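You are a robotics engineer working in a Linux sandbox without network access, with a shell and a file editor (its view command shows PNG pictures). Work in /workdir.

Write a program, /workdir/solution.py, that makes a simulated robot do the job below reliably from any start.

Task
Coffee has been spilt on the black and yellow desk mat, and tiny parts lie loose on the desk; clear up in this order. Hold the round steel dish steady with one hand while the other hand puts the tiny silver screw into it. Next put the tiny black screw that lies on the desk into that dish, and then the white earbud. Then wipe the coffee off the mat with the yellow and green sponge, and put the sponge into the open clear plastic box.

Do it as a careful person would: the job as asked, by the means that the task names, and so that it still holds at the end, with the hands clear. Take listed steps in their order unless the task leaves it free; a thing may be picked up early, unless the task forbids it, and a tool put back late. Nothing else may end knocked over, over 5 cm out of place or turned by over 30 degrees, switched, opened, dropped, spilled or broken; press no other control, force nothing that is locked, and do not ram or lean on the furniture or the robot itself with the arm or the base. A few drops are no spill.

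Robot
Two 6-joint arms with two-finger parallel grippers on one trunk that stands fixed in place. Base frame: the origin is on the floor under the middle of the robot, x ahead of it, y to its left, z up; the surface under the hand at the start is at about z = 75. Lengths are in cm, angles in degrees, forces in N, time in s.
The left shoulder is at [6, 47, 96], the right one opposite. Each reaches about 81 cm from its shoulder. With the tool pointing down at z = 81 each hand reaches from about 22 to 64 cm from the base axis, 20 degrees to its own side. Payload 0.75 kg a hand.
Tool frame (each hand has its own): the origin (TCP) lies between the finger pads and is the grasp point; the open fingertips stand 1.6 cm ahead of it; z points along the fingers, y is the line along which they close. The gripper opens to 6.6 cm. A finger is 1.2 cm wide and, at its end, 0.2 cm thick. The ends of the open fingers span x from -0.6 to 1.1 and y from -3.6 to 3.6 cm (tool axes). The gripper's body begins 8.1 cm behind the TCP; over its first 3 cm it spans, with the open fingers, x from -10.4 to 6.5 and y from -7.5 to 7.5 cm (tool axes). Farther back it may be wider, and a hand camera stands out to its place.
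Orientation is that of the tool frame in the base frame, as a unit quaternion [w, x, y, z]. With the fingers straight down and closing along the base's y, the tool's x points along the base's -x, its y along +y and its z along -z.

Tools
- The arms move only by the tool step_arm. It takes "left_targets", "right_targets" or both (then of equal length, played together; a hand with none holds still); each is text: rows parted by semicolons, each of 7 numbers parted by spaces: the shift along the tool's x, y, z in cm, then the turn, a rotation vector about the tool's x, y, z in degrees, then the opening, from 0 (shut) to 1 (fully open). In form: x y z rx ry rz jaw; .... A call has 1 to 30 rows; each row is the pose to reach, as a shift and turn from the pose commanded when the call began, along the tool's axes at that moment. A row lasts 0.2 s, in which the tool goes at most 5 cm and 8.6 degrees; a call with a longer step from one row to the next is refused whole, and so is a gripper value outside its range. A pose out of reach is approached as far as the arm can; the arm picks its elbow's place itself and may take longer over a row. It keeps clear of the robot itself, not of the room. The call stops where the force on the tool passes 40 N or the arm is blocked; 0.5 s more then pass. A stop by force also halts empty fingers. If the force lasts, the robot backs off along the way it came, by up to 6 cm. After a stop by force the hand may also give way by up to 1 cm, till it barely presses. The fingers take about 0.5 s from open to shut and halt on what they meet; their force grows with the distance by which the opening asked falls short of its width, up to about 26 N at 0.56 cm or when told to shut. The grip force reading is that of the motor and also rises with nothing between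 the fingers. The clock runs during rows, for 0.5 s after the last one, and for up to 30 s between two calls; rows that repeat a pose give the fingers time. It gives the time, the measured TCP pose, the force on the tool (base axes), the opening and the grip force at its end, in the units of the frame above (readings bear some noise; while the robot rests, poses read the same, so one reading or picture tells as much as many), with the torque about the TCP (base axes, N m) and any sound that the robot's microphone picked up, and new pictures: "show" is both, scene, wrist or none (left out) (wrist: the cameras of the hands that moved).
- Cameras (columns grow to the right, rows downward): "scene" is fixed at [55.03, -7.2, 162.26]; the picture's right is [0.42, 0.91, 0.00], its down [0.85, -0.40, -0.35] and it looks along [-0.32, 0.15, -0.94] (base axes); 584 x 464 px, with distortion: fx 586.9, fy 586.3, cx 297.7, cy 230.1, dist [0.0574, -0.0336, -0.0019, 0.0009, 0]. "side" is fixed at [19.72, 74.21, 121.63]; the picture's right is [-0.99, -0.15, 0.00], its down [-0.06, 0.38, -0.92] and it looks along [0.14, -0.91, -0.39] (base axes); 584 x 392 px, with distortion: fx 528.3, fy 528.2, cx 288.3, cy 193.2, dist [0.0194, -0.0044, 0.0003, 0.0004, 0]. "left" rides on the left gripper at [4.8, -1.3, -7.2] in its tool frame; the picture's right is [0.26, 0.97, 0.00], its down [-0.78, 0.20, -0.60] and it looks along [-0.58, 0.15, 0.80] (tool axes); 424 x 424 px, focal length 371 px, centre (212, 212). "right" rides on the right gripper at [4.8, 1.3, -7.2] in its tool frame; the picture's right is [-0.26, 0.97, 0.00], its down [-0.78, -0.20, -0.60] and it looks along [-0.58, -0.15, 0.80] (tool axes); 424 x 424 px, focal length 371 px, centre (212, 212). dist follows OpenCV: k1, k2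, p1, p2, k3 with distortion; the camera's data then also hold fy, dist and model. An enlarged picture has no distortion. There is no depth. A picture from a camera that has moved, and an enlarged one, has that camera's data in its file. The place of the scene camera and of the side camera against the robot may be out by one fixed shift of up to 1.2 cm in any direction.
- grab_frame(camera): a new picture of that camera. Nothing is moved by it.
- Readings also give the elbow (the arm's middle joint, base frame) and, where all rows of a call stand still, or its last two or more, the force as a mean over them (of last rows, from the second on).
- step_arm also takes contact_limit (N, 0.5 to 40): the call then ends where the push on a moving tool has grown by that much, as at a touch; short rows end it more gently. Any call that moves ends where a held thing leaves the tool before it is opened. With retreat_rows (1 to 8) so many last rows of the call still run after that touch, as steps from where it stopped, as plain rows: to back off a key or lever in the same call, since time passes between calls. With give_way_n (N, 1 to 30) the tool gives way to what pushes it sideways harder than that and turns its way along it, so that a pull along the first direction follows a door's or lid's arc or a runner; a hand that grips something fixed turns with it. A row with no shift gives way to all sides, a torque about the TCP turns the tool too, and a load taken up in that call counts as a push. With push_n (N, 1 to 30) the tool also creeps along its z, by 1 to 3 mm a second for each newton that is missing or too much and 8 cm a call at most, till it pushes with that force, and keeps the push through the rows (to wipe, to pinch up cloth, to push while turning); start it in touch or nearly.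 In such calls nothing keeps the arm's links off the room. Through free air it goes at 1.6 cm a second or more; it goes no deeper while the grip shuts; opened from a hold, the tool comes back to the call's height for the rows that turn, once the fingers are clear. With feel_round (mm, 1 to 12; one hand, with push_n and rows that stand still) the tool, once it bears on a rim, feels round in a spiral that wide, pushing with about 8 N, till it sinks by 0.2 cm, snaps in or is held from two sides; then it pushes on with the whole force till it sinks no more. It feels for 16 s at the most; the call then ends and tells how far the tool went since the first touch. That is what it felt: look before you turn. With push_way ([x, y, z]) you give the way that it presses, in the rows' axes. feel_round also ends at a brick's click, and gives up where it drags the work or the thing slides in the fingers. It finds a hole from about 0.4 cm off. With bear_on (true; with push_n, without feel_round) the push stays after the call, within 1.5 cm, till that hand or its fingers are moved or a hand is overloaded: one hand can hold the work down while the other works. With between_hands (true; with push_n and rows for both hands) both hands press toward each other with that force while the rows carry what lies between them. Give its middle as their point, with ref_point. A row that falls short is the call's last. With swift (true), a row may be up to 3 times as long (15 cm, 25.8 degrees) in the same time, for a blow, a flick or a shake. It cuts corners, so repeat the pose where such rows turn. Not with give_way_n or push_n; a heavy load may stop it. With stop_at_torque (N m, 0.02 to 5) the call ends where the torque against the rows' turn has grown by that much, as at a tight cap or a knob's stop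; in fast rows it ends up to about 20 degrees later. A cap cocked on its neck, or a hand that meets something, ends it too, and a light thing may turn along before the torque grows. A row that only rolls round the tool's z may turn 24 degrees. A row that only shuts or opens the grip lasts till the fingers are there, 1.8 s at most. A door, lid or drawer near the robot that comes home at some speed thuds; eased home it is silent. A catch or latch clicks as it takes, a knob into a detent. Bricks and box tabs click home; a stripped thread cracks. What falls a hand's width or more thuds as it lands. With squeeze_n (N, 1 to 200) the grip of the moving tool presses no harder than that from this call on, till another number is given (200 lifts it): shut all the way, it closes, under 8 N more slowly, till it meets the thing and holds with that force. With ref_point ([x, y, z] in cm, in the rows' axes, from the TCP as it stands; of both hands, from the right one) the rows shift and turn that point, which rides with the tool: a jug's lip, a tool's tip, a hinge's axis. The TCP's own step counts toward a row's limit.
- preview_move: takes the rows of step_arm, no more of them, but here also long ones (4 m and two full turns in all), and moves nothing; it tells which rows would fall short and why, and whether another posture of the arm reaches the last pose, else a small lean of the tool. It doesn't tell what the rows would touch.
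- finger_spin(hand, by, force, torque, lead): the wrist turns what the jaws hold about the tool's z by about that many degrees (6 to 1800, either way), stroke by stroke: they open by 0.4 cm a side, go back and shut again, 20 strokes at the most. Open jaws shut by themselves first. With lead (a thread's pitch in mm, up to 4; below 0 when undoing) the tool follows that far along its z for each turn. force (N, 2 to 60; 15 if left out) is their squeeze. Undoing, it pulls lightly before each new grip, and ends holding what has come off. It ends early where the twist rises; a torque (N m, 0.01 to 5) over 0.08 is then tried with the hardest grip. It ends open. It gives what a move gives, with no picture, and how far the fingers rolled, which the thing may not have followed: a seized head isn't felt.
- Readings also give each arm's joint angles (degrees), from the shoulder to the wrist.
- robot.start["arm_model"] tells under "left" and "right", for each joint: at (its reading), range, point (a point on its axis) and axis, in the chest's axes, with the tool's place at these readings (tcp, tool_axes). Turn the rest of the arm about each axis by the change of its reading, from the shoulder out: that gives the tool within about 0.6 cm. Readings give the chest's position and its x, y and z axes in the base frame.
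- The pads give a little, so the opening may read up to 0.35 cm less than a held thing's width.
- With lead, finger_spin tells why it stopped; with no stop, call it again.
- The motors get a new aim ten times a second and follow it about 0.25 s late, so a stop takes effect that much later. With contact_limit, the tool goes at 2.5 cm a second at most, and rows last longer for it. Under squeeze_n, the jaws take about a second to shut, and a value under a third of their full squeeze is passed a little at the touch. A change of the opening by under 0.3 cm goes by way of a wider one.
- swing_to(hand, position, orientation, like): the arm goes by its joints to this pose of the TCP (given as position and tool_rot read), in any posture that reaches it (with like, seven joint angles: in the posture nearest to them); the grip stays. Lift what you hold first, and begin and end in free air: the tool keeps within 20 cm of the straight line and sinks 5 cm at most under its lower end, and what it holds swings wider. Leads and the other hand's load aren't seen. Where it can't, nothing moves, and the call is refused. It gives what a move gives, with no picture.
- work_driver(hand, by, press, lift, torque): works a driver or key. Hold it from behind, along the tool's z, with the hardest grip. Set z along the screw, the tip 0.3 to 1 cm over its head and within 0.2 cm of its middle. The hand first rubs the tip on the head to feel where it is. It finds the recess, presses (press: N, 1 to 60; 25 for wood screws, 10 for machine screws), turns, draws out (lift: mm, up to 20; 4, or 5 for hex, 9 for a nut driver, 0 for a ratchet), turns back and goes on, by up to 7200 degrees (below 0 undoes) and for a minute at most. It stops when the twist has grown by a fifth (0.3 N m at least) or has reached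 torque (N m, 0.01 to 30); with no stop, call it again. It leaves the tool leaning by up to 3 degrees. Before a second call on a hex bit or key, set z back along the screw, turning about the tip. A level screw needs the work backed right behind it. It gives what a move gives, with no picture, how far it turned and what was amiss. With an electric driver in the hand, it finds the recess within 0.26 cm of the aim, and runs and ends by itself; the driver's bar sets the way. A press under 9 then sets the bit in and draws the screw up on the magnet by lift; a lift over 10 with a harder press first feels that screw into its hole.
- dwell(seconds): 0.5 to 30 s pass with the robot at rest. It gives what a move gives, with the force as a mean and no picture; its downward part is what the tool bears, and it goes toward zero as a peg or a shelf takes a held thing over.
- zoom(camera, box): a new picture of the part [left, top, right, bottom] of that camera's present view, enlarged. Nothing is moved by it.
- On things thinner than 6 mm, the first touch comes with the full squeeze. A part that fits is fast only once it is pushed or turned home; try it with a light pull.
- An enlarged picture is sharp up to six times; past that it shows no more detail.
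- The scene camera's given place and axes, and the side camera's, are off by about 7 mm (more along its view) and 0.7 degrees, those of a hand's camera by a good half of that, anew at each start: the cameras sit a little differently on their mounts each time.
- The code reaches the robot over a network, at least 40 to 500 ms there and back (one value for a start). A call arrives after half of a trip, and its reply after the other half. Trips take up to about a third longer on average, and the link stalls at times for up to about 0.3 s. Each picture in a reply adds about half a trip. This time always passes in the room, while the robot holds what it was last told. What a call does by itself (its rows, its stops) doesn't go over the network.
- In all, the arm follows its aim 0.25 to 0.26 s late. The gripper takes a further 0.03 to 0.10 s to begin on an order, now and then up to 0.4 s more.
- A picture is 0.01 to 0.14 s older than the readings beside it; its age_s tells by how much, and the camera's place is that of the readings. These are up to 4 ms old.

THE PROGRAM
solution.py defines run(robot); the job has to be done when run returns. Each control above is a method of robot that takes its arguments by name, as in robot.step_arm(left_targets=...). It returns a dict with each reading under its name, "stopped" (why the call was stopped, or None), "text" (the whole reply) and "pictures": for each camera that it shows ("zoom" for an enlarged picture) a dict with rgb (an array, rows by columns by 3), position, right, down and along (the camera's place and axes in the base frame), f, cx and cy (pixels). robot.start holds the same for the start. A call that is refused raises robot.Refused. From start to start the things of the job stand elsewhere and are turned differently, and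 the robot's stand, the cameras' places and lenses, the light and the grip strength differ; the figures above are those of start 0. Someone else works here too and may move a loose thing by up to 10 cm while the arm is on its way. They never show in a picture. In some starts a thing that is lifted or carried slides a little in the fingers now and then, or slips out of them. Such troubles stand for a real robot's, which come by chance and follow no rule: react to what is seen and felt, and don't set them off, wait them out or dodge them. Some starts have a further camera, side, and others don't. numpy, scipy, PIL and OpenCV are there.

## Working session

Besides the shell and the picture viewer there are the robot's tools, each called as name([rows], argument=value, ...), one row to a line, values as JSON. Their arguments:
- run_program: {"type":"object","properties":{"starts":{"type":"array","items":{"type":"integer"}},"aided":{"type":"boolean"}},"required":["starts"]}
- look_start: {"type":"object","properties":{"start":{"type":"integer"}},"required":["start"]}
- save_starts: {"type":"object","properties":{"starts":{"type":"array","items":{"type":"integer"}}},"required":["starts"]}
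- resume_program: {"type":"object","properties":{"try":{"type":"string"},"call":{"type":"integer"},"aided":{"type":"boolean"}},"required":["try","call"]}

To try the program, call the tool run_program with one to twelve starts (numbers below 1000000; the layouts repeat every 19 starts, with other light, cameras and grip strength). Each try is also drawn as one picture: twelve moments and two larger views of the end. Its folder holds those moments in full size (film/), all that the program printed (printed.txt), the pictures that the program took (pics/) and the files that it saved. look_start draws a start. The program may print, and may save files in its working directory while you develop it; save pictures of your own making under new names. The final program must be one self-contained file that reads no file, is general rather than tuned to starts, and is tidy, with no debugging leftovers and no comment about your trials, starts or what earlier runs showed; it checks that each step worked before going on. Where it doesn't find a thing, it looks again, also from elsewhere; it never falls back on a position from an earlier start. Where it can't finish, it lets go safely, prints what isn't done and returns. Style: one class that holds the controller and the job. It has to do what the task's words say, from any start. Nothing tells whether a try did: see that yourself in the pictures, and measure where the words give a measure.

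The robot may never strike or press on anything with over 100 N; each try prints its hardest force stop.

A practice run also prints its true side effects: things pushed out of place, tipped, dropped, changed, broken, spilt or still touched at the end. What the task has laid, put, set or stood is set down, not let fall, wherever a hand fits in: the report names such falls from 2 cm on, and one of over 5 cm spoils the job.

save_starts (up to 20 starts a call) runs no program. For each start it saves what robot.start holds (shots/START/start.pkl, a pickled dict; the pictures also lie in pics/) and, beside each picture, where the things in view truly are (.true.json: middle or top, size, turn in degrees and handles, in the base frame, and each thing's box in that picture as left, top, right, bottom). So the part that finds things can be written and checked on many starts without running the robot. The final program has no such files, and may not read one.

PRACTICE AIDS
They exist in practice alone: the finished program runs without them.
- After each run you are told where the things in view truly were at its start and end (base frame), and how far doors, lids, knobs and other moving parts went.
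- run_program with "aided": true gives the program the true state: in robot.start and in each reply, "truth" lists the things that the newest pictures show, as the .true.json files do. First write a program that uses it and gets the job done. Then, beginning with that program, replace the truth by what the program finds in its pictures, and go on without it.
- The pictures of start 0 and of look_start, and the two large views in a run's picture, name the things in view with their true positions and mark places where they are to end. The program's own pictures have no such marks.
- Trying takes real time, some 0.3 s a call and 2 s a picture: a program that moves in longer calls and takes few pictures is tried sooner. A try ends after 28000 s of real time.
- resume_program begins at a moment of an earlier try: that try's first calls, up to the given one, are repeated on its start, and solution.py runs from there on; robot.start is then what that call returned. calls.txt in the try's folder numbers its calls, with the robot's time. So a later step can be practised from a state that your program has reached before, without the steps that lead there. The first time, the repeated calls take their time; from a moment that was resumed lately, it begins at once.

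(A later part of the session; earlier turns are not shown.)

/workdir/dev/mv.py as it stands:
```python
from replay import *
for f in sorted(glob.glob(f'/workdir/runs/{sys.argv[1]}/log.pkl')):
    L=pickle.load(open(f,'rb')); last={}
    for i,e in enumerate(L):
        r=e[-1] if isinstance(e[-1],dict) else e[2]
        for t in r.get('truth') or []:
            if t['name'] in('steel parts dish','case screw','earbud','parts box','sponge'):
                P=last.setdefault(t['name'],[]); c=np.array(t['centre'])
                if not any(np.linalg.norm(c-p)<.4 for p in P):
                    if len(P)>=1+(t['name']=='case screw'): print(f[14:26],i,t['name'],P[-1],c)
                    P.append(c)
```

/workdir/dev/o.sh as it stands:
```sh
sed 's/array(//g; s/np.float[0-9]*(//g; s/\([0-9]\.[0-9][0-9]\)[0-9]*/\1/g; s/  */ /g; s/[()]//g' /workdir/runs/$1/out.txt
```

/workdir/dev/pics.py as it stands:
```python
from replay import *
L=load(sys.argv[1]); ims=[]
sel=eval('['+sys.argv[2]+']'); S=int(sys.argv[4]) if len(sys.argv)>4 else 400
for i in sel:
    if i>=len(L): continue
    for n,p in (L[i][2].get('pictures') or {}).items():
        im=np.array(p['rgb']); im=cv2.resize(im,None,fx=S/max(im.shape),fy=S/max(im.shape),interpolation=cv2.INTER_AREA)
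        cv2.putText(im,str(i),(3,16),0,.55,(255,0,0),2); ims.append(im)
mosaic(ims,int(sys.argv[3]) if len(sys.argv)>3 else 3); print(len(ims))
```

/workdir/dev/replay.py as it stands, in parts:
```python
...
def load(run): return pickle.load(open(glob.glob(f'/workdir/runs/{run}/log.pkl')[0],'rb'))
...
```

```bash
cd /workdir/dev; for s in 1 2 4 7 10 15 17 18; do echo == $s; sh o.sh 012_start$s | grep -E "SETBACK|gripped|in dish|coffee|Error" | cut -c1-130; done
```

```text
== 1
[75] gripped [-0.14 -0.36 -0.04 -0.18 0.63 -0.22] 0.46 25.9
[92] in dish silver screw [-0.27, 0.4 ], 1.85, 0.18
[101] gripped [-0.01 -0.16 -0.08 -0.24 0.22 0.02] 0.49 25.9
[123] in dish black screw [-1.02, -2.05], 2.85, -0.89
[130] gripped [ 0.01 0.05 -0.07 -0.05 0.03 0.03] 2.26 10.5
[146] in dish earbud None
[168] coffee [] [0.0, 0.99]
== 2
[74] gripped [ 0.07 -0.18 -0.06 -0.19 0.35 0.21] 0.53 21.1
[91] in dish silver screw [ 0.17, -3.47], 0.30, -0.18
[100] gripped [ 0.1 -0.13 -0.09 -0.47 0.42 0.02] 0.48 21.4
[117] in dish black screw [ 0.29, -0.27], 0.31, -1.08
[124] gripped [ 0.09 -0.09 -0.11 -0.07 0.11 -0.21] 2.62 10.4
[140] in dish earbud None
[162] coffee [] [0.51, 0.0]
== 4
[75] gripped [ 0.04 -0.15 0.03 -0.09 0.26 0.1 ] 0.5 23.2
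[92] in dish silver screw [-0.26, -0.49], 1.13, -0.29
[101] gripped [ 0.3 0.11 -0.03 -0.44 -0.5 0.15] 0.5 23.0
[117] in dish black screw [-0.76, 1.8 ], 1.48, -1.16
[124] gripped [-0.11 -0. -0.15 -0. 0. 0.1 ] 2.23 10.7
[140] in dish earbud None
[162] coffee [] [1.0, 0.0]
== 7
[73] gripped [ 0.07 -0.09 -0.05 -0.17 0.21 0.12] 0.48 33.3
[90] in dish silver screw [ 0.27, -0.13], 0.63, 0.62
[99] gripped [ 0.27 0.38 -0.07 -0.49 -0.93 0.17] 0.48 33.3
[115] in dish black screw [0.11, 3.05], 0.60, -1.12
[122] gripped [-0.13 0.02 -0.16 0.12 0.03 0.16] 2.58 9.2
[138] in dish earbud None
[161] coffee [] [1.0, 0.0]
== 10
[74] gripped [-0.03 -0.22 -0.13 -0.36 0.2 0.04] 0.0 20.5
[75] SETBACK the fingers missed the silver screw
[153] gripped [ 0.05 0.17 -0.16 -0.14 -0.39 -0. ] 0.0 21.8
[154] SETBACK the fingers missed the silver screw
[216] SETBACK the silver screw is not in sight
[272] SETBACK the silver screw is not in sight
[337] gripped [ 0.29 -0.2 0.15 -0.74 0.57 0.11] 0.52 28.2
[354] in dish black screw None
[361] gripped [ 0.18 0.02 0.07 -0.1 -0.02 -0.25] 2.24 11.2
[377] in dish earbud None
[400] coffee [] [1.0, 0.0]
[402] SETBACK the sponge is not in the fingers
[461] SETBACK the sponge is not in sight
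[517] SETBACK the sponge is not in sight
[573] SETBACK the sponge is not in sight
== 15
[75] gripped [ 0.11 -0.25 -0.12 -0.36 0.33 -0.04] 0.48 29.9
[91] in dish silver screw None
[100] gripped [ 0.17 -0.12 -0.27 -0.27 0.33 0.05] 0.48 29.9
[116] in dish black screw [-2.71, 2.1 ], 3.07, -1.52
[123] gripped [-0.11 -0.04 -0.19 0.1 0.15 0.09] 2.21 10.8
[140] in dish earbud None
[162] coffee [] [1.0, 0.0]
== 17
[76] gripped [ 0.04 -0.28 -0.01 -0.39 0.54 -0.41] 0.5 32.7
[93] in dish silver screw [-0.43, 0.24], 1.60, 0.11
[102] gripped [-0. 0.16 -0.13 0.01 -0.31 -0.03] 0.5 33.5
[122] in dish black screw [ 2.32, -1.78], 2.03, -1.10
[129] gripped [-0.1 0.08 -0.26 0.12 -0.08 0.12] 2.23 9.6
[145] in dish earbud None
[170] coffee [] [0.37, 1.0]
[174] SETBACK the box is no longer where it was
[192] SETBACK stopped in row 3 left hand: the force on the tool passed its limit at 40 N the readings are from after the stop; the
[208] SETBACK stopped in row 8 left hand: the force on the tool passed its limit at 40 N the readings are from after the stop; the
[225] SETBACK stopped in row 3 left hand: the force on the tool passed its limit at 40 N the readings are from after the stop; the
== 18
[76] gripped [-0.11 -0.33 -0.08 -0.13 0.37 -0.36] 0.46 33.1
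[93] in dish silver screw [ 0.46, -0.12], 1.54, 0.17
[102] gripped [ 0.18 -0.26 0.03 -0.28 0.56 -0.01] 0.5 33.1
[119] in dish black screw [-1.79, 2.29], 2.87, -1.06
[123] SETBACK the earbud is no longer where it was
[140] gripped [-0.03 -0.02 -0.22 0.13 -0.24 -0.36] 2.38 9.5
[156] in dish earbud None
[186] coffee [] [0.0, 0.0]
```

```bash
cd /workdir/dev; for s in 1 7; do echo == $s; sh o.sh 012_start$s | awk -F'[][]' '$2>138' | cut -c1-150; python3 mv.py 012_start$s | cut -c11-; done
```

```text
== 1
[146] in dish earbud None
[146] watch [ 30.9 3.73 98.27 -12.86 -15.32 50. ]
[150] seen [-0.07, -0.03], -1, 0.75
[150] room 1.90 2.09
[159] carry [43.71 15.15 79.02 0.03 0.19 7.97] 4.12 5.3 None
[160] carry [42.81 23.22 79.14 -0.34 0.22 -0. ] 4.12 4.8 None
[161] carry [42.59 23.44 77.44 -0.04 -0.2 -0.12] 4.12 5.4 None
[162] carry [42.53 23.44 76.44 0.39 0. 0.27] 4.15 6.3 None
[163] carry [42.85 29.09 76.8 -0.59 0.43 0.21] 4.14 5.4 None
[164] carry [42.86 23.6 76.48 0.04 0.01 0.28] 4.15 5.6 None
[165] carry [42.85 23.23 79.08 -0.11 0.23 0.1 ] 4.12 4.9 None
[166] carry [43.46 15.47 78.49 0.4 -0.25 7.78] 4.12 4.7 None
[168] coffee [] [0.0, 0.99]
[169] carry [43.49 15.3 83.69 0.32 -0.24 8.08] 4.12 5.3 None
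[170] carry [ 54.75 10.99 83.24 -6.53 4.9 -89.23] 4.12 4.9 None
[172] follow box [-8.23, 12.85], 84, 0.43
[173] carry [ 54.85 11.06 83.55 -6.52 4.75 -89.27] 4.12 4.9 None
[174] carry [46.76 23.74 83.96 -0.71 0.33 -6.17] 4.12 4.9 None
[176] follow box [ 8.33, -12.93], -84, 0.64
[177] carry [46.62 23.83 83.4 -0.15 0.18 -5.91] 4.12 5.4 None
[178] carry [ 54.77 10.91 83.36 -6.76 4.82 -89.39] 4.12 5.3 None
[180] follow box [-8.29, 12.96], 86, 0.43
[181] carry [ 54.8 10.85 83.56 -6.67 4.78 -89.76] 4.12 5.5 None
[182] carry [46.85 23.78 83.92 -0.79 0.62 -3.86] 4.12 5.0 None
[184] follow box [ 8.3 , -12.94], -86, 0.64
[185] carry [46.56 23.77 81.23 0.2 0.04 -3.24] 4.12 5.4 None
[186] carry [46.52 23.85 79.3 0.15 -0.03 -3.55] 4.12 4.8 None
[188] open [ 0.11 -0.03 -1.07 -0.18 -0.11 -0.23]
[191] open [ 0.01 -0.02 -0.3 -0.04 0.02 0.4 ]
/l 66 steel parts dish [ 45.  -12.1  77.1] [ 45.4 -11.8  77.1]
/l 77 case screw [44.4  8.4 75.3] [41.2 -0.6 80.6]
/l 78 case screw [41.2 -0.6 80.6] [42.4 -9.6 80.2]
/l 80 case screw [42.4 -9.6 80.2] [ 43.6 -10.9  78.5]
/l 81 case screw [ 43.6 -10.9  78.5] [ 44.5 -11.6  77.2]
/l 82 case screw [ 44.5 -11.6  77.2] [ 44.6 -11.7  76.8]
/l 86 steel parts dish [ 45.4 -11.8  77.1] [ 45.8 -11.7  77.2]
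/l 103 case screw [ 44.6 -11.7  76.8] [44.4  8.5 80.7]
/l 104 case screw [44.4  8.5 80.7] [41.7 -9.8 80.9]
/l 109 case screw [41.7 -9.8 80.9] [ 42.9 -11.1  80.7]
/l 113 case screw [ 42.9 -11.1  80.7] [ 43.4 -12.3  79. ]
/l 114 case screw [ 43.4 -12.3  79. ] [ 44.  -13.4  77.7]
/l 115 case screw [ 44.  -13.4  77.7] [ 44.8 -13.8  76.7]
/l 132 earbud [ 38.  -25.   76.1] [ 37.9 -24.9  81.2]
/l 133 earbud [ 37.9 -24.9  81.2] [ 47.4 -10.2  80.7]
/l 137 earbud [ 47.4 -10.2  80.7] [ 47.6 -10.   78.7]
/l 138 earbud [ 47.6 -10.   78.7] [ 47.6 -10.1  77.5]
/l 157 sponge [43.8 15.7 76.6] [43.9 15.3 76.7]
/l 159 sponge [43.9 15.3 76.7] [43.9 15.3 78.9]
/l 160 sponge [43.9 15.3 78.9] [43.  23.4 79. ]
/l 161 sponge [43.  23.4 79. ] [42.8 23.6 77.3]
/l 163 sponge [42.8 23.6 77.3] [43.1 29.1 77. ]
/l 164 sponge [43.1 29.1 77. ] [43.1 23.9 76.9]
/l 166 sponge [43.1 23.9 76.9] [43.6 15.6 78.3]
/l 169 sponge [43.6 15.6 78.3] [43.6 15.5 83.5]
/l 170 sponge [43.6 15.5 83.5] [54.9 10.9 83.2]
/l 174 sponge [54.9 10.9 83.2] [47.  23.8 83.8]
/l 177 sponge [47.  23.8 83.8] [46.8 23.9 83.3]
/l 185 sponge [46.8 23.9 83.3] [46.8 23.9 81.1]
/l 186 sponge [46.8 23.9 81.1] [46.7 24.  79.2]
/l 188 sponge [46.7 24.  79.2] [47.  23.9 80. ]
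/l 189 sponge [47.  23.9 80. ] [46.9 24.2 76.9]
== 7
[142] seen [-0.04, 0.05], -1, 0.81
[142] room 1.91 2.08
[152] carry [ 35.38 13.6 79.25 -0.22 0.67 -29.83] 3.27 7.9 None
[153] carry [38.59 23.03 79.05 -0.69 0.65 -0.25] 4.03 5.7 None
[154] carry [38.23 23.35 77.53 0.24 -0.01 0.16] 4.03 5.7 None
[155] carry [38.29 23.31 76.38 0.15 0.03 0.24] 4.07 6.9 None
[156] carry [38.54 29.12 76.65 -0.41 0.14 0.04] 4.05 5.9 None
[157] carry [38.46 23.41 76.38 -0.41 0.16 0.45] 4.05 6.9 None
[158] carry [38.38 23.19 79.04 -0.47 0.2 0.21] 4.03 5.8 None
[159] carry [ 35.11 14.05 78.51 0.54 -0.46 -29.37] 4.03 6.2 None
[161] coffee [] [1.0, 0.0]
[162] carry [ 35.16 13.81 83.85 0.38 -0.3 -29.37] 4.03 5.8 None
[163] carry [ 50.23 11. 83.04 0.24 -0.34 -91.02] 4.03 6.3 None
[165] follow box [-0.21, -0.16], 2, 0.51
[166] carry [ 50.27 10.95 81.12 0.49 -0.09 -90.78] 4.03 5.6 None
[167] carry [ 50.39 10.94 79.51 -0.14 -0.06 -90.87] 4.03 6.1 None
[169] open [ 0.06 -0.07 -1.18 0.1 0.01 -0.1 ]
[172] open [-0.09 0.12 -0.79 0.02 0.09 -0.12]
/l 75 case screw [34.7  5.3 75.3] [38.5  7.6 80.7]
/l 76 case screw [38.5  7.6 80.7] [43.  -7.9 80.8]
/l 78 case screw [43.  -7.9 80.8] [43.5 -8.6 79. ]
/l 79 case screw [43.5 -8.6 79. ] [44.  -9.6 77.8]
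/l 80 case screw [44.  -9.6 77.8] [44.2 -9.7 76.8]
/l 101 case screw [44.2 -9.7 76.8] [34.5  5.  80.6]
/l 102 case screw [34.5  5.  80.6] [43.8 -6.9 80.6]
/l 106 case screw [43.8 -6.9 80.6] [44.1 -6.9 78.2]
/l 107 case screw [44.1 -6.9 78.2] [44.  -6.6 77.1]
/l 108 case screw [44.  -6.6 77.1] [44.1 -6.6 76.7]
/l 124 earbud [ 34.9 -25.6  76.1] [ 35.  -25.6  81.5]
/l 125 earbud [ 35.  -25.6  81.5] [ 41.9 -11.7  80.6]
/l 129 earbud [ 41.9 -11.7  80.6] [ 41.9 -11.3  78.9]
/l 130 earbud [ 41.9 -11.3  78.9] [ 42.  -11.6  77.6]
/l 149 sponge [35.1 14.2 76.6] [34.9 13.8 76.6]
/l 152 sponge [34.9 13.8 76.6] [35.  13.7 79.2]
/l 153 sponge [35.  13.7 79.2] [38.1 23.1 79.1]
/l 154 sponge [38.1 23.1 79.1] [37.7 23.4 77.6]
/l 155 sponge [37.7 23.4 77.6] [37.8 23.4 76.9]
/l 156 sponge [37.8 23.4 76.9] [38.  29.1 77. ]
/l 159 sponge [38.  29.1 77. ] [34.7 14.1 78.5]
/l 162 sponge [34.7 14.1 78.5] [34.7 13.9 83.9]
/l 163 sponge [34.7 13.9 83.9] [49.9 11.1 83.1]
/l 166 sponge [49.9 11.1 83.1] [49.9 11.  81.2]
/l 167 sponge [49.9 11.  81.2] [50.  11.  79.6]
/l 169 sponge [50.  11.  79.6] [50.  10.9 80.1]
/l 169 parts box [50. 11. 78.] [50.  10.8 78.9]
/l 172 sponge [50.  10.9 80.1] [49.9 11.  80.5]
/l 172 parts box [50.  10.8 78.9] [49.9 11.  79.3]
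/l 173 parts box [49.9 11.  79.3] [49.8 11.  79.7]
/l 175 parts box [49.8 11.  79.7] [49.9 10.9 82. ]
/l 176 sponge [49.9 11.  80.5] [50.1 10.9 83.5]
/l 178 sponge [50.1 10.9 83.5] [50.1 10.8 78. ]
/l 182 sponge [50.1 10.8 78. ] [50.3 10.7 82.7]
```

View /workdir/runs/012_start1/film.png

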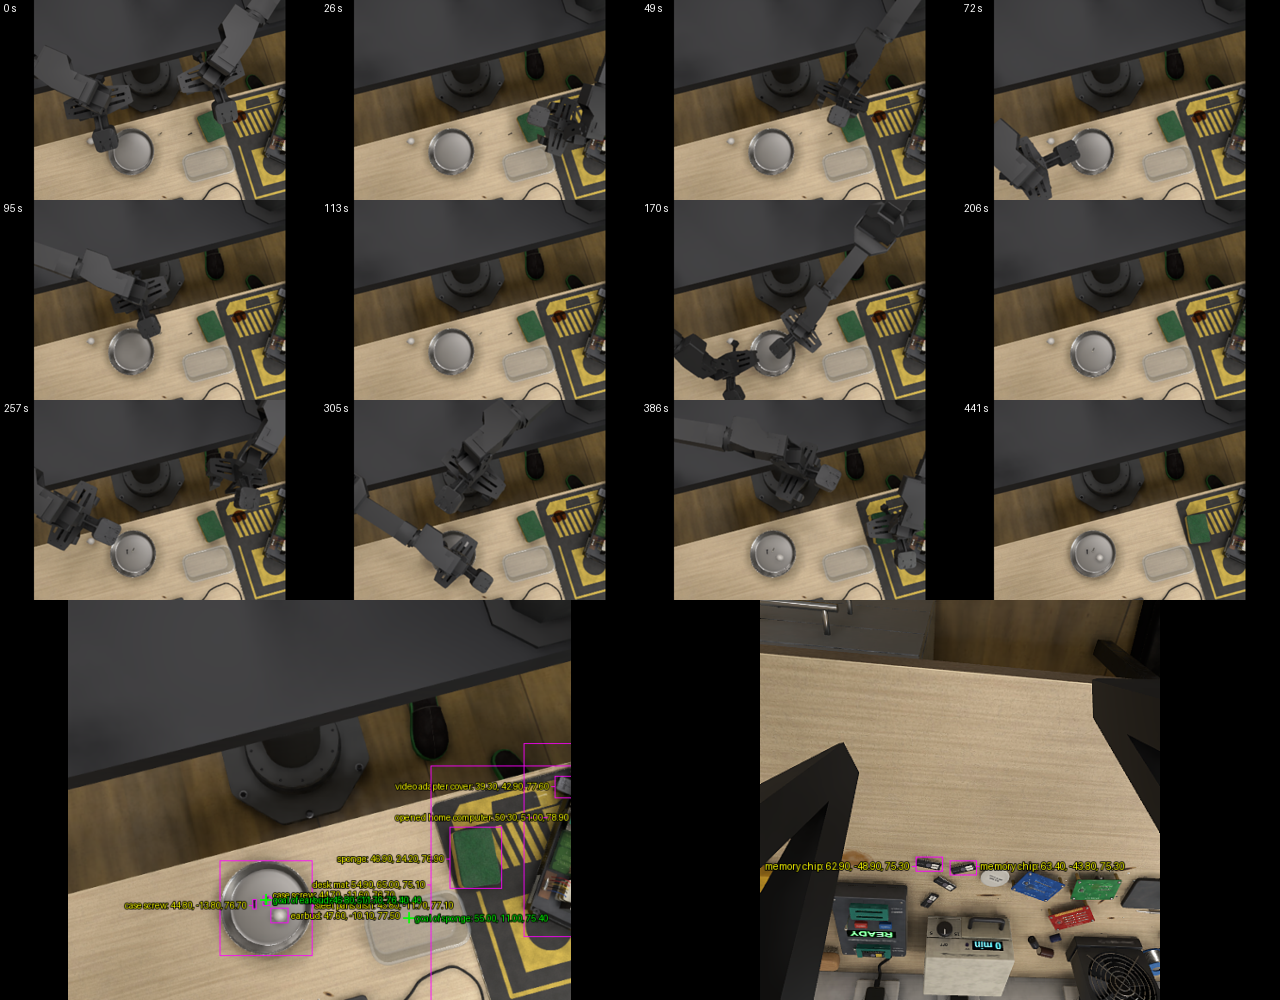

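```bash
cd /workdir/dev; cat > calls.py <<'E'
from replay import *
L=load(sys.argv[1]); names=sys.argv[4].split(',') if len(sys.argv)>4 else []
for i in range(int(sys.argv[2]),min(len(L),int(sys.argv[3])+1)):
    n,k,r=L[i]
    a='left' if 'left_targets' in k else 'right' if 'right_targets' in k else None
    o=f'{i} {n[:4]} {k.get("camera") or a or ""}'
    if a and 'refused' not in r: o+=f' {r[a+"_position"]} F{r[a+"_force"]} w{r[a+"_grip_width"]} g{r[a+"_grasp_force"]} {(r["stopped"] or "")[:40]}'
    if a:
      for t in r.get('truth') or []:
        if t['name'] in names: o+=f' | {t["name"][:5]} {t["centre"]} {t.get("yaw")} t{t.get("tilt")}'
    s=[l for l in r.get('text','').split('\n') if 'sound' in l.lower() or 'thud' in l]
    print(o,*s)
E
python3 calls.py 012_start7 142 184 'sponge,parts box'
```

```text
142 grab left
143 step left [36.07, 15.37, 84.63] F[-8.1, 5.3, 3.3] w6.6 g0.0  | spong [35.1, 14.2, 76.6] None tNone | parts [50.0, 11.0, 78.0] -90.0 t0
144 step left [36.13, 15.41, 81.66] F[2.2, -1.9, 6.3] w6.6 g0.2  | spong [35.1, 14.2, 76.6] None tNone | parts [50.0, 11.0, 78.0] -90.0 t0
145 step left [35.86, 15.39, 79.73] F[-1.2, 2.1, 6.6] w6.6 g0.1  | spong [35.1, 14.2, 76.6] None tNone | parts [50.0, 11.0, 78.0] -90.0 t0
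146 step left [35.74, 14.41, 79.88] F[-8.3, 8.1, 4.3] w6.6 g0.1  | spong [35.0, 13.9, 76.6] None tNone | parts [50.0, 11.0, 78.0] -90.0 t0
147 step left [35.22, 14.13, 78.92] F[-8.9, 10.8, 1.6] w6.6 g0.1  | spong [34.9, 13.9, 76.6] None tNone | parts [50.0, 11.0, 78.0] -90.0 t0
148 step left [35.25, 14.15, 78.04] F[-7.7, 8.3, 4.8] w6.6 g0.0  | spong [34.9, 13.9, 76.6] None tNone | parts [50.0, 11.0, 78.0] -90.0 t0
149 step left [35.3, 14.17, 78.08] F[-4.8, 5.9, 0.0] w4.44 g5.0 stopped in row 2 (left hand): the held t | spong [34.9, 13.8, 76.6] None tNone | parts [50.0, 11.0, 78.0] -90.0 t0
150 step left [35.3, 14.11, 78.09] F[1.2, 0.4, 1.0] w4.12 g6.3  | spong [34.9, 13.8, 76.7] None tNone | parts [50.0, 11.0, 78.0] -90.0 t0
151 grab left
152 step left [35.33, 13.98, 80.98] F[-0.3, -0.7, -7.1] w3.27 g7.9  | spong [35.0, 13.7, 79.2] None tNone | parts [50.0, 11.0, 78.0] -90.0 t0
153 step left [38.43, 23.48, 80.76] F[6.1, -5.7, -1.4] w4.03 g5.7  | spong [38.1, 23.1, 79.1] None tNone | parts [50.0, 11.0, 78.0] -90.0 t0
154 step left [38.1, 23.79, 79.25] F[3.5, -2.0, 5.7] w4.03 g5.7  | spong [37.7, 23.4, 77.6] None tNone | parts [50.0, 11.0, 78.0] -90.0 t0
155 step left [38.17, 23.76, 78.11] F[-2.0, 1.3, 9.1] w4.07 g6.9  | spong [37.8, 23.4, 76.9] None tNone | parts [50.0, 11.0, 78.0] -90.0 t0
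156 step left [38.33, 29.51, 78.36] F[10.5, -7.0, -0.4] w4.05 g5.9  | spong [38.0, 29.1, 77.0] None tNone | parts [50.0, 11.0, 78.0] -90.0 t0
157 step left [38.33, 23.87, 78.11] F[-8.8, 9.4, 4.6] w4.05 g6.9  | spong [38.0, 23.6, 76.9] None tNone | parts [50.0, 11.0, 78.0] -90.0 t0
158 step left [38.22, 23.63, 80.75] F[-0.5, 1.7, -3.0] w4.03 g5.8  | spong [37.9, 23.3, 79.1] None tNone | parts [50.0, 11.0, 78.0] -90.0 t0
159 step left [35.07, 14.39, 80.25] F[-8.0, 9.6, 3.3] w4.03 g6.2  | spong [34.7, 14.1, 78.5] None tNone | parts [50.0, 11.0, 78.0] -90.0 t0
160 zoom scene
161 grab right
162 step left [35.08, 14.13, 85.56] F[2.5, -2.0, -8.8] w4.03 g5.8  | spong [34.7, 13.9, 83.9] None tNone | parts [50.0, 11.0, 78.0] -90.0 t0
163 step left [49.97, 11.09, 84.83] F[-23.1, 17.6, -1.4] w4.03 g6.3  | spong [49.9, 11.1, 83.1] None tNone | parts [50.0, 11.0, 78.0] -90.0 t0
164 zoom scene
165 grab right
166 step left [50.02, 11.05, 82.91] F[5.3, -4.6, 3.8] w4.03 g5.6  | spong [49.9, 11.0, 81.2] None tNone | parts [50.0, 11.0, 78.0] -90.0 t0
167 step left [50.13, 11.05, 81.3] F[4.4, -2.8, 5.1] w4.03 g6.1  | spong [50.0, 11.0, 79.6] None tNone | parts [50.0, 11.0, 78.0] -90.0 t0
168 step left [50.02, 11.07, 80.84] F[8.2, -4.9, 3.6] w5.59 g2.7  | spong [50.0, 11.0, 79.3] None tNone | parts [49.9, 11.0, 78.0] -90.0 t0
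169 step left [50.14, 10.93, 81.61] F[7.6, -6.9, -4.9] w5.5 g0.1  | spong [50.0, 10.9, 80.1] None tNone | parts [50.0, 10.8, 78.9] -90.0 t0
170 step left [50.24, 10.89, 81.83] F[7.9, -7.0, -5.9] w5.52 g0.1  | spong [50.1, 10.8, 80.3] None tNone | parts [50.1, 10.8, 79.1] -90.0 t1
171 zoom side
172 step left [49.98, 11.12, 82.0] F[23.3, -17.5, -6.0] w5.52 g0.2  | spong [49.9, 11.0, 80.5] None tNone | parts [49.9, 11.0, 79.3] -90.0 t0
173 step left [49.87, 11.12, 82.39] F[0.1, -0.8, -6.0] w5.57 g0.1  | spong [49.8, 11.1, 80.9] None tNone | parts [49.8, 11.0, 79.7] -90.0 t0
174 zoom side
175 step left [50.06, 10.98, 84.69] F[-1.3, -0.1, -9.8] w5.57 g0.1  | spong [50.0, 11.0, 83.2] None tNone | parts [49.9, 10.9, 82.0] -90.0 t0
176 step left [50.18, 10.94, 85.41] F[-4.9, 3.2, -6.9] w2.94 g9.3  | spong [50.1, 10.9, 83.5] None tNone | parts [50.1, 10.8, 78.0] -92.0 t0
177 step left [50.11, 10.97, 85.08] F[-13.1, 9.9, -1.4] w3.54 g6.8 stopped in row 3 (left hand): the held t | spong [50.0, 10.9, 83.2] None tNone | parts [50.1, 10.8, 78.0] -92.0 t0
178 step left [50.15, 10.89, 79.89] F[-11.1, 8.9, 3.0] w2.88 g9.7  | spong [50.1, 10.8, 78.0] None tNone | parts [50.1, 10.8, 78.0] -92.0 t0
179 zoom side
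180 step left [50.12, 10.9, 79.91] F[-14.6, 11.2, 0.5] w4.39 g3.9 stopped in row 2 (left hand): the held t | spong [50.0, 10.9, 78.1] None tNone | parts [50.1, 10.8, 78.0] -92.0 t0
181 zoom side
182 step left [50.35, 10.72, 84.65] F[6.2, -4.5, -6.9] w2.88 g9.1  | spong [50.3, 10.7, 82.7] None tNone | parts [50.1, 10.8, 78.0] -92.0 t0
183 step left [50.39, 10.69, 85.55] F[3.5, -3.0, 3.2] w3.43 g7.0 stopped in row 4 (left hand): the held t | spong [50.3, 10.6, 83.6] None tNone | parts [50.1, 10.8, 78.0] -92.0 t0
184 step right [36.9, -3.15, 99.2] F[-12.1, -16.2, -5.6] w6.58 g0.0 stopped in row 3 (left hand): the held t | spong [50.3, 10.6, 83.5] None tNone | parts [50.1, 10.8, 78.0] -92.0 t0
```

```bash
cd /workdir/dev; sh o.sh 012_start10 | grep -v carry | cut -c1-260 | head -32;  python3 calls.py 012_start10 68 80 'case screw' | sed 's/F\[[^]]*\]//' | cut -c1-170; python3 calls.py 012_start10 149 158 'case screw' | sed 's/F\[[^]]*\]//'| cut -c1-170; python3 pics.py 012_start10 '68,71,75,147,150,154' 3 400
```

```text
[58] chart {'dish': [40.75, -4.19], 2, 0.74, 'box': [49.83, 10.74], 89, 0.74, 'sponge': [36.06, 12.93], 101, 0.71, 'earbud': [ 43.07, -19.26], 0, 3.05, 'silver screw': [35.02, 6.84], 147, 1.53, 'black screw': [42.85, 8.54], -6, 5.27}
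[58] plan silver screw left [ 34.76 7.09 75.31 -8. -12. -78.12] 2.0 [ 40.75 -4.19 77.32 0. 28. -48.12] [ 40.75 -11.1 78.06 0. -20. 0. ] 13.1
[62] follow dish [ 0.04, -0. ], 0, 0.76
[65] dish [ 0.02 0.1 -0.07 -0.17 -0.01 0.27] 0.39 6.2
[69] seen [ 0.12, -0.12], -3, 0.47, -0.00
[71] touch [-0.11 -0.2 0.08 -0.21 0.08 -0.21]
[74] gripped [-0.03 -0.22 -0.13 -0.36 0.2 0.04] 0.0 20.5
[75] SETBACK the fingers missed the silver screw
[87] chart {'dish': [40.87, -4.14], 2, 0.79, 'box': [49.91, 10.72], 89, 0.91, 'sponge': [36.1 , 12.94], 100, 0.81, 'earbud': [ 42.93, -19.27], 0, 0.88}
[137] chart {'dish': [40.84, -4.14], 1, 0.74, 'box': [49.83, 10.73], 89, 0.74, 'sponge': [36.06, 12.94], 100, 0.75, 'earbud': [ 43.07, -19.26], 0, 3.17, 'silver screw': [ 41.7 , -19.86], -60, 0.29, 'black screw': [42.88, 8.25], 3, 2.31}
[137] plan silver screw right [ 41.94 -20.06 75.32 -12. -20. 75. ] 2.0 [ 40.84 -4.14 77.27 -7. -28. 45. ] [40.84 2.77 78.06 0. 20. 0. ] 41.7
[141] follow dish [0.04, 0.04], 0, 0.66
[144] dish [ 0.13 -0.17 -0.13 -0.01 0.06 -0.27] 0.42 6.0
[148] seen [ 0.36, -0.02], 156, 0.54, -0.03
[150] touch [ 0. -0.11 -0.05 -0.05 -0.08 0.25]
[153] gripped [ 0.05 0.17 -0.16 -0.14 -0.39 -0. ] 0.0 21.8
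[154] SETBACK the fingers missed the silver screw
[166] chart {'dish': [40.91, -4.33], 1, 0.79, 'box': [49.91, 10.73], 89, 0.91, 'sponge': [36.1 , 12.94], 100, 0.81, 'earbud': [ 44.36, -14.43], 0, 0.83}
[216] chart {'dish': [40.91, -4.34], 1, 0.74, 'box': [49.84, 10.74], 90, 0.73, 'sponge': [36.05, 12.94], 100, 0.74, 'earbud': [ 44.41, -14.28], 0, 3.36, 'black screw': [42.89, 8.28], 0, 2.18}
[216] SETBACK the silver screw is not in sight
[222] chart {'dish': [40.91, -4.33], 1, 0.79, 'box': [49.91, 10.72], 89, 0.91, 'sponge': [36.1 , 12.94], 100, 0.81, 'earbud': [ 44.36, -14.44], 0, 0.83}
[272] chart {'dish': [40.91, -4.33], 1, 0.75, 'box': [49.83, 10.74], 89, 0.74, 'sponge': [36.06, 12.93], 100, 0.74, 'earbud': [ 44.43, -14.28], 0, 3.33, 'black screw': [42.93, 8.21], 2, 1.4}
[272] SETBACK the silver screw is not in sight
[278] chart {'dish': [40.91, -4.33], 1, 0.79, 'box': [49.91, 10.72], 89, 0.91, 'sponge': [36.1 , 12.94], 100, 0.81, 'earbud': [ 44.36, -14.44], 0, 0.83}
[328] chart {'dish': [40.9 , -4.33], 1, 0.75, 'box': [49.83, 10.73], 90, 0.75, 'sponge': [36.05, 12.94], 100, 0.74, 'earbud': [ 44.42, -14.27], 0, 3.27, 'silver screw': [31.43, 20.58], -54, 0.32, 'black screw': [42.94, 8.42], -14, 2.31}
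[328] plan black screw left [ 43.34 8.34 75.11 -12. 0. 1.18] 2.0 [ 40.9 -4.33 77.05 -7. 14. -28.82] None 2.0
[332] seen [-0.05, 0.1 ], 368, 0.71, -1.19
[334] touch [-0.13 -0.1 0.12 0.07 0.13 -0. ]
[337] gripped [ 0.29 -0.2 0.15 -0.74 0.57 0.11] 0.52 28.2
[343] follow dish [0.02, 0.04], 1, 0.63
[354] in dish black screw None
[354] plan earbud right [ 44.42 -14.27 75.45 0. 0. 100. ] 4.4 [40.9 -6.93 76.75 0. 0. 70. ] None 0.9
68 step left [33.81, 5.4, 83.19]  w1.95 g0.1  | case  [35.2, 6.9, 75.3] -30.0 t1 | case  [42.9, 8.7, 75.3] 175.0 t1
69 grab left
70 step left [34.65, 6.22, 77.79]  w1.95 g0.0  | case  [35.2, 6.9, 75.3] -30.0 t1 | case  [42.9, 8.7, 75.3] 175.0 t1
71 step left [34.8, 6.47, 76.72]  w1.95 g0.0  | case  [35.2, 6.9, 75.3] -30.0 t1 | case  [42.9, 8.7, 75.3] 175.0 t1
72 grab left
73 step left [34.84, 6.4, 76.66]  w1.01 g2.3  | case  [35.1, 6.8, 75.3] -32.0 t20 | case  [42.9, 8.7, 75.3] 175.0 t1
74 step left [34.88, 6.45, 76.51]  w0.0 g20.5  | case  [36.1, 6.6, 75.3] 31.0 t74 | case  [42.9, 8.7, 75.3] 175.0 t1
75 grab left
76 step left [35.41, 6.62, 76.73]  w1.95 g0.1  | case  [43.4, 8.2, 75.3] 15.0 t74 | case  [42.9, 8.7, 75.3] 175.0 t1
77 step left [34.36, 5.07, 83.76]  w2.0 g0.1  | case  [43.4, 8.2, 75.3] 15.0 t74 | case  [42.9, 8.7, 75.3] 175.0 t1
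78 step left [28.11, 47.84, 102.82]  w2.0 g0.0  | case  [43.4, 8.2, 75.3] 15.0 t74 | case  [42.9, 8.7, 75.3] 175.0 t1
79 step right [41.28, -11.1, 79.57]  w2.6 g0.1  | case  [43.4, 8.2, 75.3] 15.0 t74 | case  [42.9, 8.7, 75.3] 175.0 t1
80 step right [41.31, -12.77, 84.09]  w2.6 g0.1  | case  [43.4, 8.2, 75.3] 15.0 t74 | case  [42.9, 8.7, 75.3] 175.0 t1
149 step right [42.01, -20.61, 78.05]  w2.05 g0.0  | case  [43.4, 8.2, 75.3] 15.0 t74 | case  [42.9, 8.7, 75.3] 175.0 t1
150 step right [42.32, -20.09, 77.0]  w2.11 g1.2  | case  [43.4, 8.2, 75.3] 15.0 t74 | case  [42.9, 8.7, 75.3] 175.0 t1
151 grab right
152 step right [42.33, -19.94, 76.97]  w1.07 g2.3  | case  [43.4, 8.2, 75.3] 15.0 t74 | case  [42.9, 8.7, 75.3] 175.0 t1
153 step right [42.36, -19.82, 76.88]  w0.0 g21.8  | case  [43.4, 8.2, 75.3] 15.0 t74 | case  [42.9, 8.7, 75.3] 175.0 t1
154 grab right
155 step right [42.99, -20.0, 77.04]  w1.95 g0.0  | case  [43.4, 8.2, 75.3] 15.0 t74 | case  [42.9, 8.7, 75.3] 175.0 t1
156 step right [41.32, -22.66, 84.58]  w2.0 g0.0  | case  [43.4, 8.2, 75.3] 15.0 t74 | case  [42.9, 8.7, 75.3] 175.0 t1
157 step right [28.56, -47.89, 103.09]  w2.0 g0.0  | case  [43.4, 8.2, 75.3] 15.0 t74 | case  [42.9, 8.7, 75.3] 175.0 t1
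158 step left [41.72, 3.41, 79.43]  w2.6 g0.0  | case  [43.4, 8.2, 75.3] 15.0 t74 | case  [42.9, 8.7, 75.3] 175.0 t1
2
```

```bash
cd /workdir/dev; python3 pics.py 012_start10 '69,72,75,148,332,335' 3 420; python3 calls.py 012_start10 396 410 'sponge,parts box' | sed 's/F\[[^]]*\]//' | cut -c1-190; python3 calls.py 012_start17 168 196 'sponge,parts box' | sed 's/F\[[^]]*\]//' | cut -c1-190
```

```text
6
396 step left [38.59, 23.97, 78.16]  w4.08 g3.4  | spong [38.2, 24.8, 77.0] None tNone | parts [50.0, 11.0, 78.0] -90.0 t0
397 step left [38.26, 23.58, 80.38]  w4.08 g3.5  | spong [37.9, 23.9, 78.2] None tNone | parts [50.0, 11.0, 78.0] -90.0 t0
398 step left [36.51, 13.2, 80.15]  w4.08 g3.0  | spong [36.9, 13.5, 78.0] None tNone | parts [50.0, 11.0, 78.0] -90.0 t0
399 zoom scene
400 grab right
401 step left [36.52, 13.02, 85.13]  w4.08 g3.1  | spong [37.0, 13.4, 83.0] None tNone | parts [50.0, 11.0, 78.0] -90.0 t0
402 step left [41.03, 12.52, 83.79]  w3.98 g0.1 stopped in row 8 (left hand): the held t | spong [42.8, 13.4, 78.3] None tNone | parts [50.0, 11.0, 78.0] -90.0 t0
403 step left [40.84, 12.51, 83.8]  w6.58 g0.1  | spong [42.8, 13.4, 78.3] None tNone | parts [50.0, 11.0, 78.0] -90.0 t0
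404 step left [27.84, 48.0, 103.09]  w6.58 g0.1  | spong [42.8, 13.4, 78.3] None tNone | parts [50.0, 11.0, 78.0] -90.0 t0
405 step right [28.52, -48.07, 103.1]  w6.6 g0.0  | spong [42.8, 13.4, 78.3] None tNone
406 zoom scene
407 zoom scene
408 zoom scene
409 zoom scene
410 zoom scene
168 step left [43.37, 7.73, 80.52]  w4.03 g5.3  | spong [42.7, 7.8, 78.6] None tNone | parts [55.0, 6.0, 78.0] -90.0 t0
169 zoom scene
170 grab right
171 step left [43.32, 7.72, 84.65]  w4.03 g5.4  | spong [42.7, 7.8, 82.7] None tNone | parts [55.0, 6.0, 78.0] -90.0 t0
172 step left [54.67, 5.94, 85.17]  w4.03 g5.2  | spong [55.1, 6.2, 83.2] None tNone | parts [55.0, 6.0, 78.0] -90.0 t0
173 zoom scene
174 grab right
175 step left [54.7, 5.91, 85.17]  w6.59 g0.0  | spong [54.8, 5.3, 77.0] None tNone | parts [55.0, 6.0, 78.0] -90.0 t0
176 step left [28.35, 48.36, 103.55]  w6.59 g0.0  | spong [54.8, 5.3, 77.0] None tNone | parts [55.0, 6.0, 78.0] -90.0 t0
177 step right [28.29, -48.52, 102.73]  w6.59 g0.1  | spong [54.8, 5.3, 77.0] None tNone
178 zoom scene
179 zoom scene
180 zoom scene
181 zoom scene
182 zoom scene
183 zoom scene
184 zoom scene
185 step right [28.29, -48.47, 102.79]  w6.59 g0.1  | spong [54.8, 5.3, 77.0] None tNone
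186 step left [54.41, 9.64, 87.24]  w6.59 g0.1  | spong [54.8, 5.3, 77.0] None tNone | parts [55.0, 6.0, 78.0] -90.0 t0
187 step left [54.97, 9.05, 86.12]  w6.59 g0.1  | spong [54.8, 5.3, 77.0] None tNone | parts [55.0, 6.0, 78.0] -90.0 t0
188 grab left
189 step left [53.5, 4.98, 84.08]  w6.59 g0.1  | spong [54.8, 5.3, 77.0] None tNone | parts [55.0, 6.0, 78.0] -90.0 t0
190 step left [54.11, 4.26, 83.8]  w6.59 g0.1  | spong [55.5, 4.8, 77.0] None tNone | parts [55.6, 5.5, 78.0] -89.0 t0
191 step left [54.54, 3.88, 83.81]  w6.52 g0.1  | spong [56.0, 4.4, 77.0] None tNone | parts [56.1, 5.1, 78.0] -89.0 t0
192 step left [54.55, 3.84, 83.9]  w6.59 g0.1 stopped in row 3 (left hand): the force  | spong [56.0, 4.4, 77.0] None tNone | parts [56.2, 5.0, 78.0] -89.0 t0
193 step left [43.38, 23.08, 96.63]  w6.59 g0.0  | spong [56.0, 4.4, 77.0] None tNone | parts [56.2, 5.0, 78.0] -89.0 t0
194 step left [27.85, 47.88, 102.93]  w6.59 g0.2  | spong [56.0, 4.4, 77.0] None tNone
195 zoom scene
196 zoom scene
```

View /workdir/view/a.png

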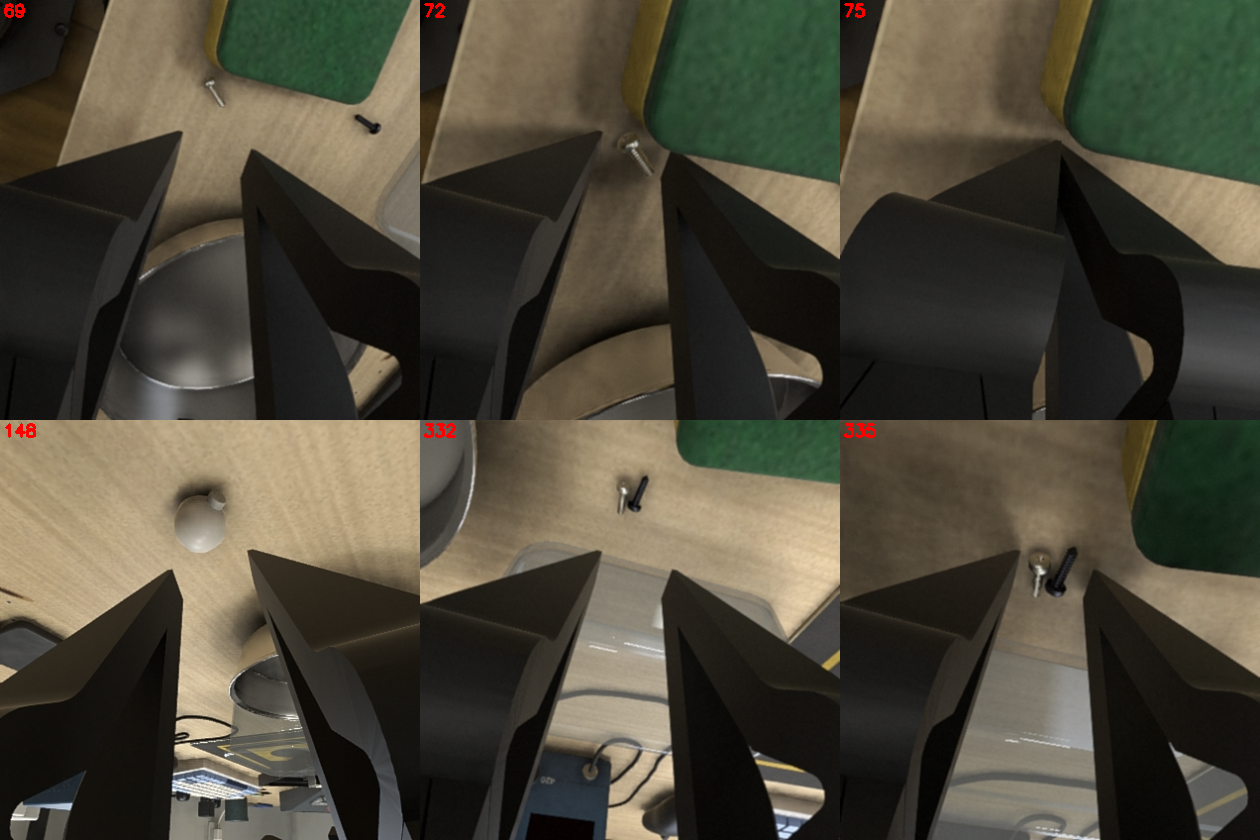

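```bash
cd /workdir/dev; python3 calls.py 012_start10 381 396 'sponge' | sed 's/F\[[^]]*\]//' | cut -c1-120; python3 calls.py 012_start10 406 440 | grep -E "grab|zoom" | tr '\n' ' '; python3 pics.py 012_start10 '390,400,409,414,417,420,423,426' 4 320
```

```text
381 grab left
382 step left [34.96, 12.92, 84.17]  w6.6 g0.1  | spong [36.2, 13.1, 76.6] None tNone
383 step left [35.04, 12.91, 81.18]  w6.6 g0.2  | spong [36.2, 13.1, 76.6] None tNone
384 step left [35.05, 12.95, 79.4]  w6.6 g0.0  | spong [36.2, 13.1, 76.6] None tNone
385 step left [36.08, 13.22, 79.44]  w6.6 g0.1  | spong [36.5, 13.1, 76.6] None tNone
386 step left [36.76, 13.16, 78.81]  w6.6 g0.0  | spong [36.8, 13.1, 76.9] None tNone
387 step left [36.85, 12.89, 78.13]  w6.6 g0.1  | spong [37.0, 13.1, 77.1] None tNone
388 step left [36.93, 12.87, 78.14]  w4.16 g5.8 stopped in row 2 (left hand): the held t | spong [37.1, 13.1, 77.1] None
389 step left [36.96, 12.86, 78.17]  w4.16 g5.5  | spong [37.1, 13.1, 77.1] None tNone
390 grab left
391 step left [36.85, 12.81, 80.66]  w4.08 g3.4  | spong [37.2, 13.1, 78.7] None tNone
392 step left [38.3, 23.6, 80.74]  w4.08 g3.2  | spong [38.0, 23.9, 78.8] None tNone
393 step left [38.14, 23.56, 79.2]  w4.08 g3.2  | spong [37.9, 23.8, 77.7] None tNone
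394 step left [38.28, 23.45, 78.12]  w4.11 g4.0  | spong [38.0, 23.7, 77.3] None tNone
395 step left [38.65, 29.08, 78.66]  w4.08 g2.8  | spong [38.3, 28.8, 77.8] None tNone
396 step left [38.59, 23.97, 78.16]  w4.08 g3.4  | spong [38.2, 24.8, 77.0] None tNone
406 zoom scene 407 zoom scene 408 zoom scene 409 zoom scene 410 zoom scene 411 zoom scene 414 grab left 417 grab left 420 grab left 423 grab left 426 grab left 429 grab left 432 grab left 435 grab left 439 grab right 8
```

View /workdir/view/a.png

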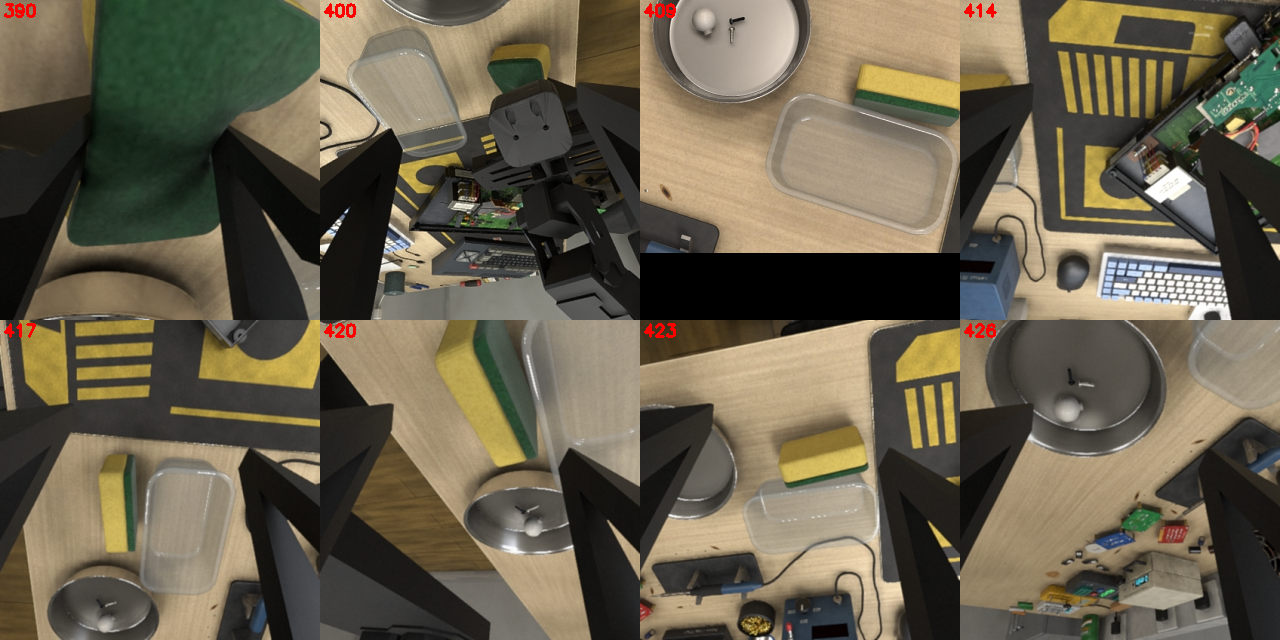

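```bash
cd /workdir/dev; head -c 1800 tail_x2.py; echo ......; sed -n 1,5p ../runs/012_start2/calls.txt | cut -c1-150; sed -n 139,146p ../runs/012_start2/calls.txt | cut -c1-100; python3 - <<'E'
from replay import *
for s in (1,2,4,7,10,15,17,18): print(s,list(load(f'012_start{s}')[0][2]['pictures']))
print(load('010_start0')[0][2].keys())
E
```

```text
def main(robot):
    j=setup(robot); a=j.left
    t=find_sponge(j.V,WORK_AREA); box=find_rim(j.V,WORK_AREA,BOX); cof=max(find_coffee(j.V,WORK_AREA),key=len).mean(0); print(t,box,cof)
    yaw=(t.yaw+135)%180-135
    p=np.array([*t.place,76.3,0,0,yaw])
    j.move(a,at_height(p,90),opening=OPEN); j.move(a,shifted(at_height(p,84),*(-4*heading(yaw))),speed=1); t=find_sponge([hv(j,a)],around(t.place,12)); print(t)
    yaw=(t.yaw+135)%180-135; p=np.array([*(t.place-1.5*heading(yaw)),76.2,0,0,yaw]); s=heading(yaw+90)
    def tilted(angle,out,z):
        r=np.radians(angle); return np.r_[p[:2]+s*(3.3+out-3.3*np.cos(r)),z+3.3*np.sin(r),s*angle,yaw]
    j.move(a,tilted(18,.7,79.5),speed=1); j.move(a,tilted(18,.7,77.1),speed=1); st(j,a); snap(j,p)
    j.move(a,tilted(18,-.5,77.1),speed=.5); st(j,a); j.hand_view(a)
    j.move(a,tilted(0,-.5,77.1),speed=.5); st(j,a); j.hand_view(a); snap(j,p)
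    p=tilted(0,-.5,76.2)
    j.move(a,p,speed=.5); st(j,a); j.hand_view(a); snap(j,p); print(tr(j,'sponge'))
    for o in (6,5,4):
        j.grip(a,o); st(j,a,o); 
    j.hand_view(a); snap(j,p)
    j.move(a,at_height(p,80),speed=1); st(j,a); snap(j,p); print(tr(j,'sponge'))
    q=np.array([*cof,80,0,0,0])
    q=shifted(q,x=-1,y=-3)
    j.move(a,q); j.move(a,at_height(q,78),speed=1); st(j,a)
    q=at_height(q,76.1)
    for k in range(3):
        j.move(a,q,speed=.5,free=False); st(j,a)
        j.move(a,shifted(q,y=6),speed=.8,free=False); st(j,a); snap(j,q)
        j.move(a,at_height(q,84),speed=1); j.move(a,shifted(q,x=-10,z=12,y=15)); snap(j,at_height(q,75),'scene')
        j.move(a,at_height(q,82)); j.move(a,at_height(q,78),speed=1)
    j.move(a,at_height(q,86),speed=1)
    yaw=(box.yaw+135)%180-135
    b=np.array([*(box.place-1.5*heading(yaw)),86,0,0,yaw])
    j.move(a,b); j.move(a,at_height(......
1 4.4 s step_arm
2 9.9 s step_arm
3 13.2 s step_arm
4 14.3 s dwell
5 14.5 s grab_frame
139 301.5 s step_arm
140 301.7 s zoom
141 307.8 s step_arm
142 312.6 s step_arm
143 314.7 s step_arm
144 314.8 s grab_frame
145 317.6 s step_arm
146 319.7 s step_arm
1 ['scene', 'right', 'left', 'side']
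2 ['scene', 'right', 'left', 'side']
4 ['scene', 'right', 'left', 'side']
7 ['scene', 'right', 'left', 'side']
10 ['scene', 'right', 'left', 'side']
15 ['scene', 'right', 'left', 'side']
17 ['scene', 'right', 'left', 'side']
18 ['scene', 'right', 'left', 'side']
dict_keys(['stopped', 'text', 'time_s', 'left_position', 'left_tool_rot', 'left_force', 'left_torque', 'left_grip_width', 'left_grasp_force', 'left_joint angles', 'left_elbow', 'right_position', 'right_tool_rot', 'right_force', 'right_torque', 'right_grip_width', 'right_grasp_force', 'right_joint angles', 'right_elbow', 'chest position', 'chest axes', 'truth', 'pictures', 'arm_model'])
```

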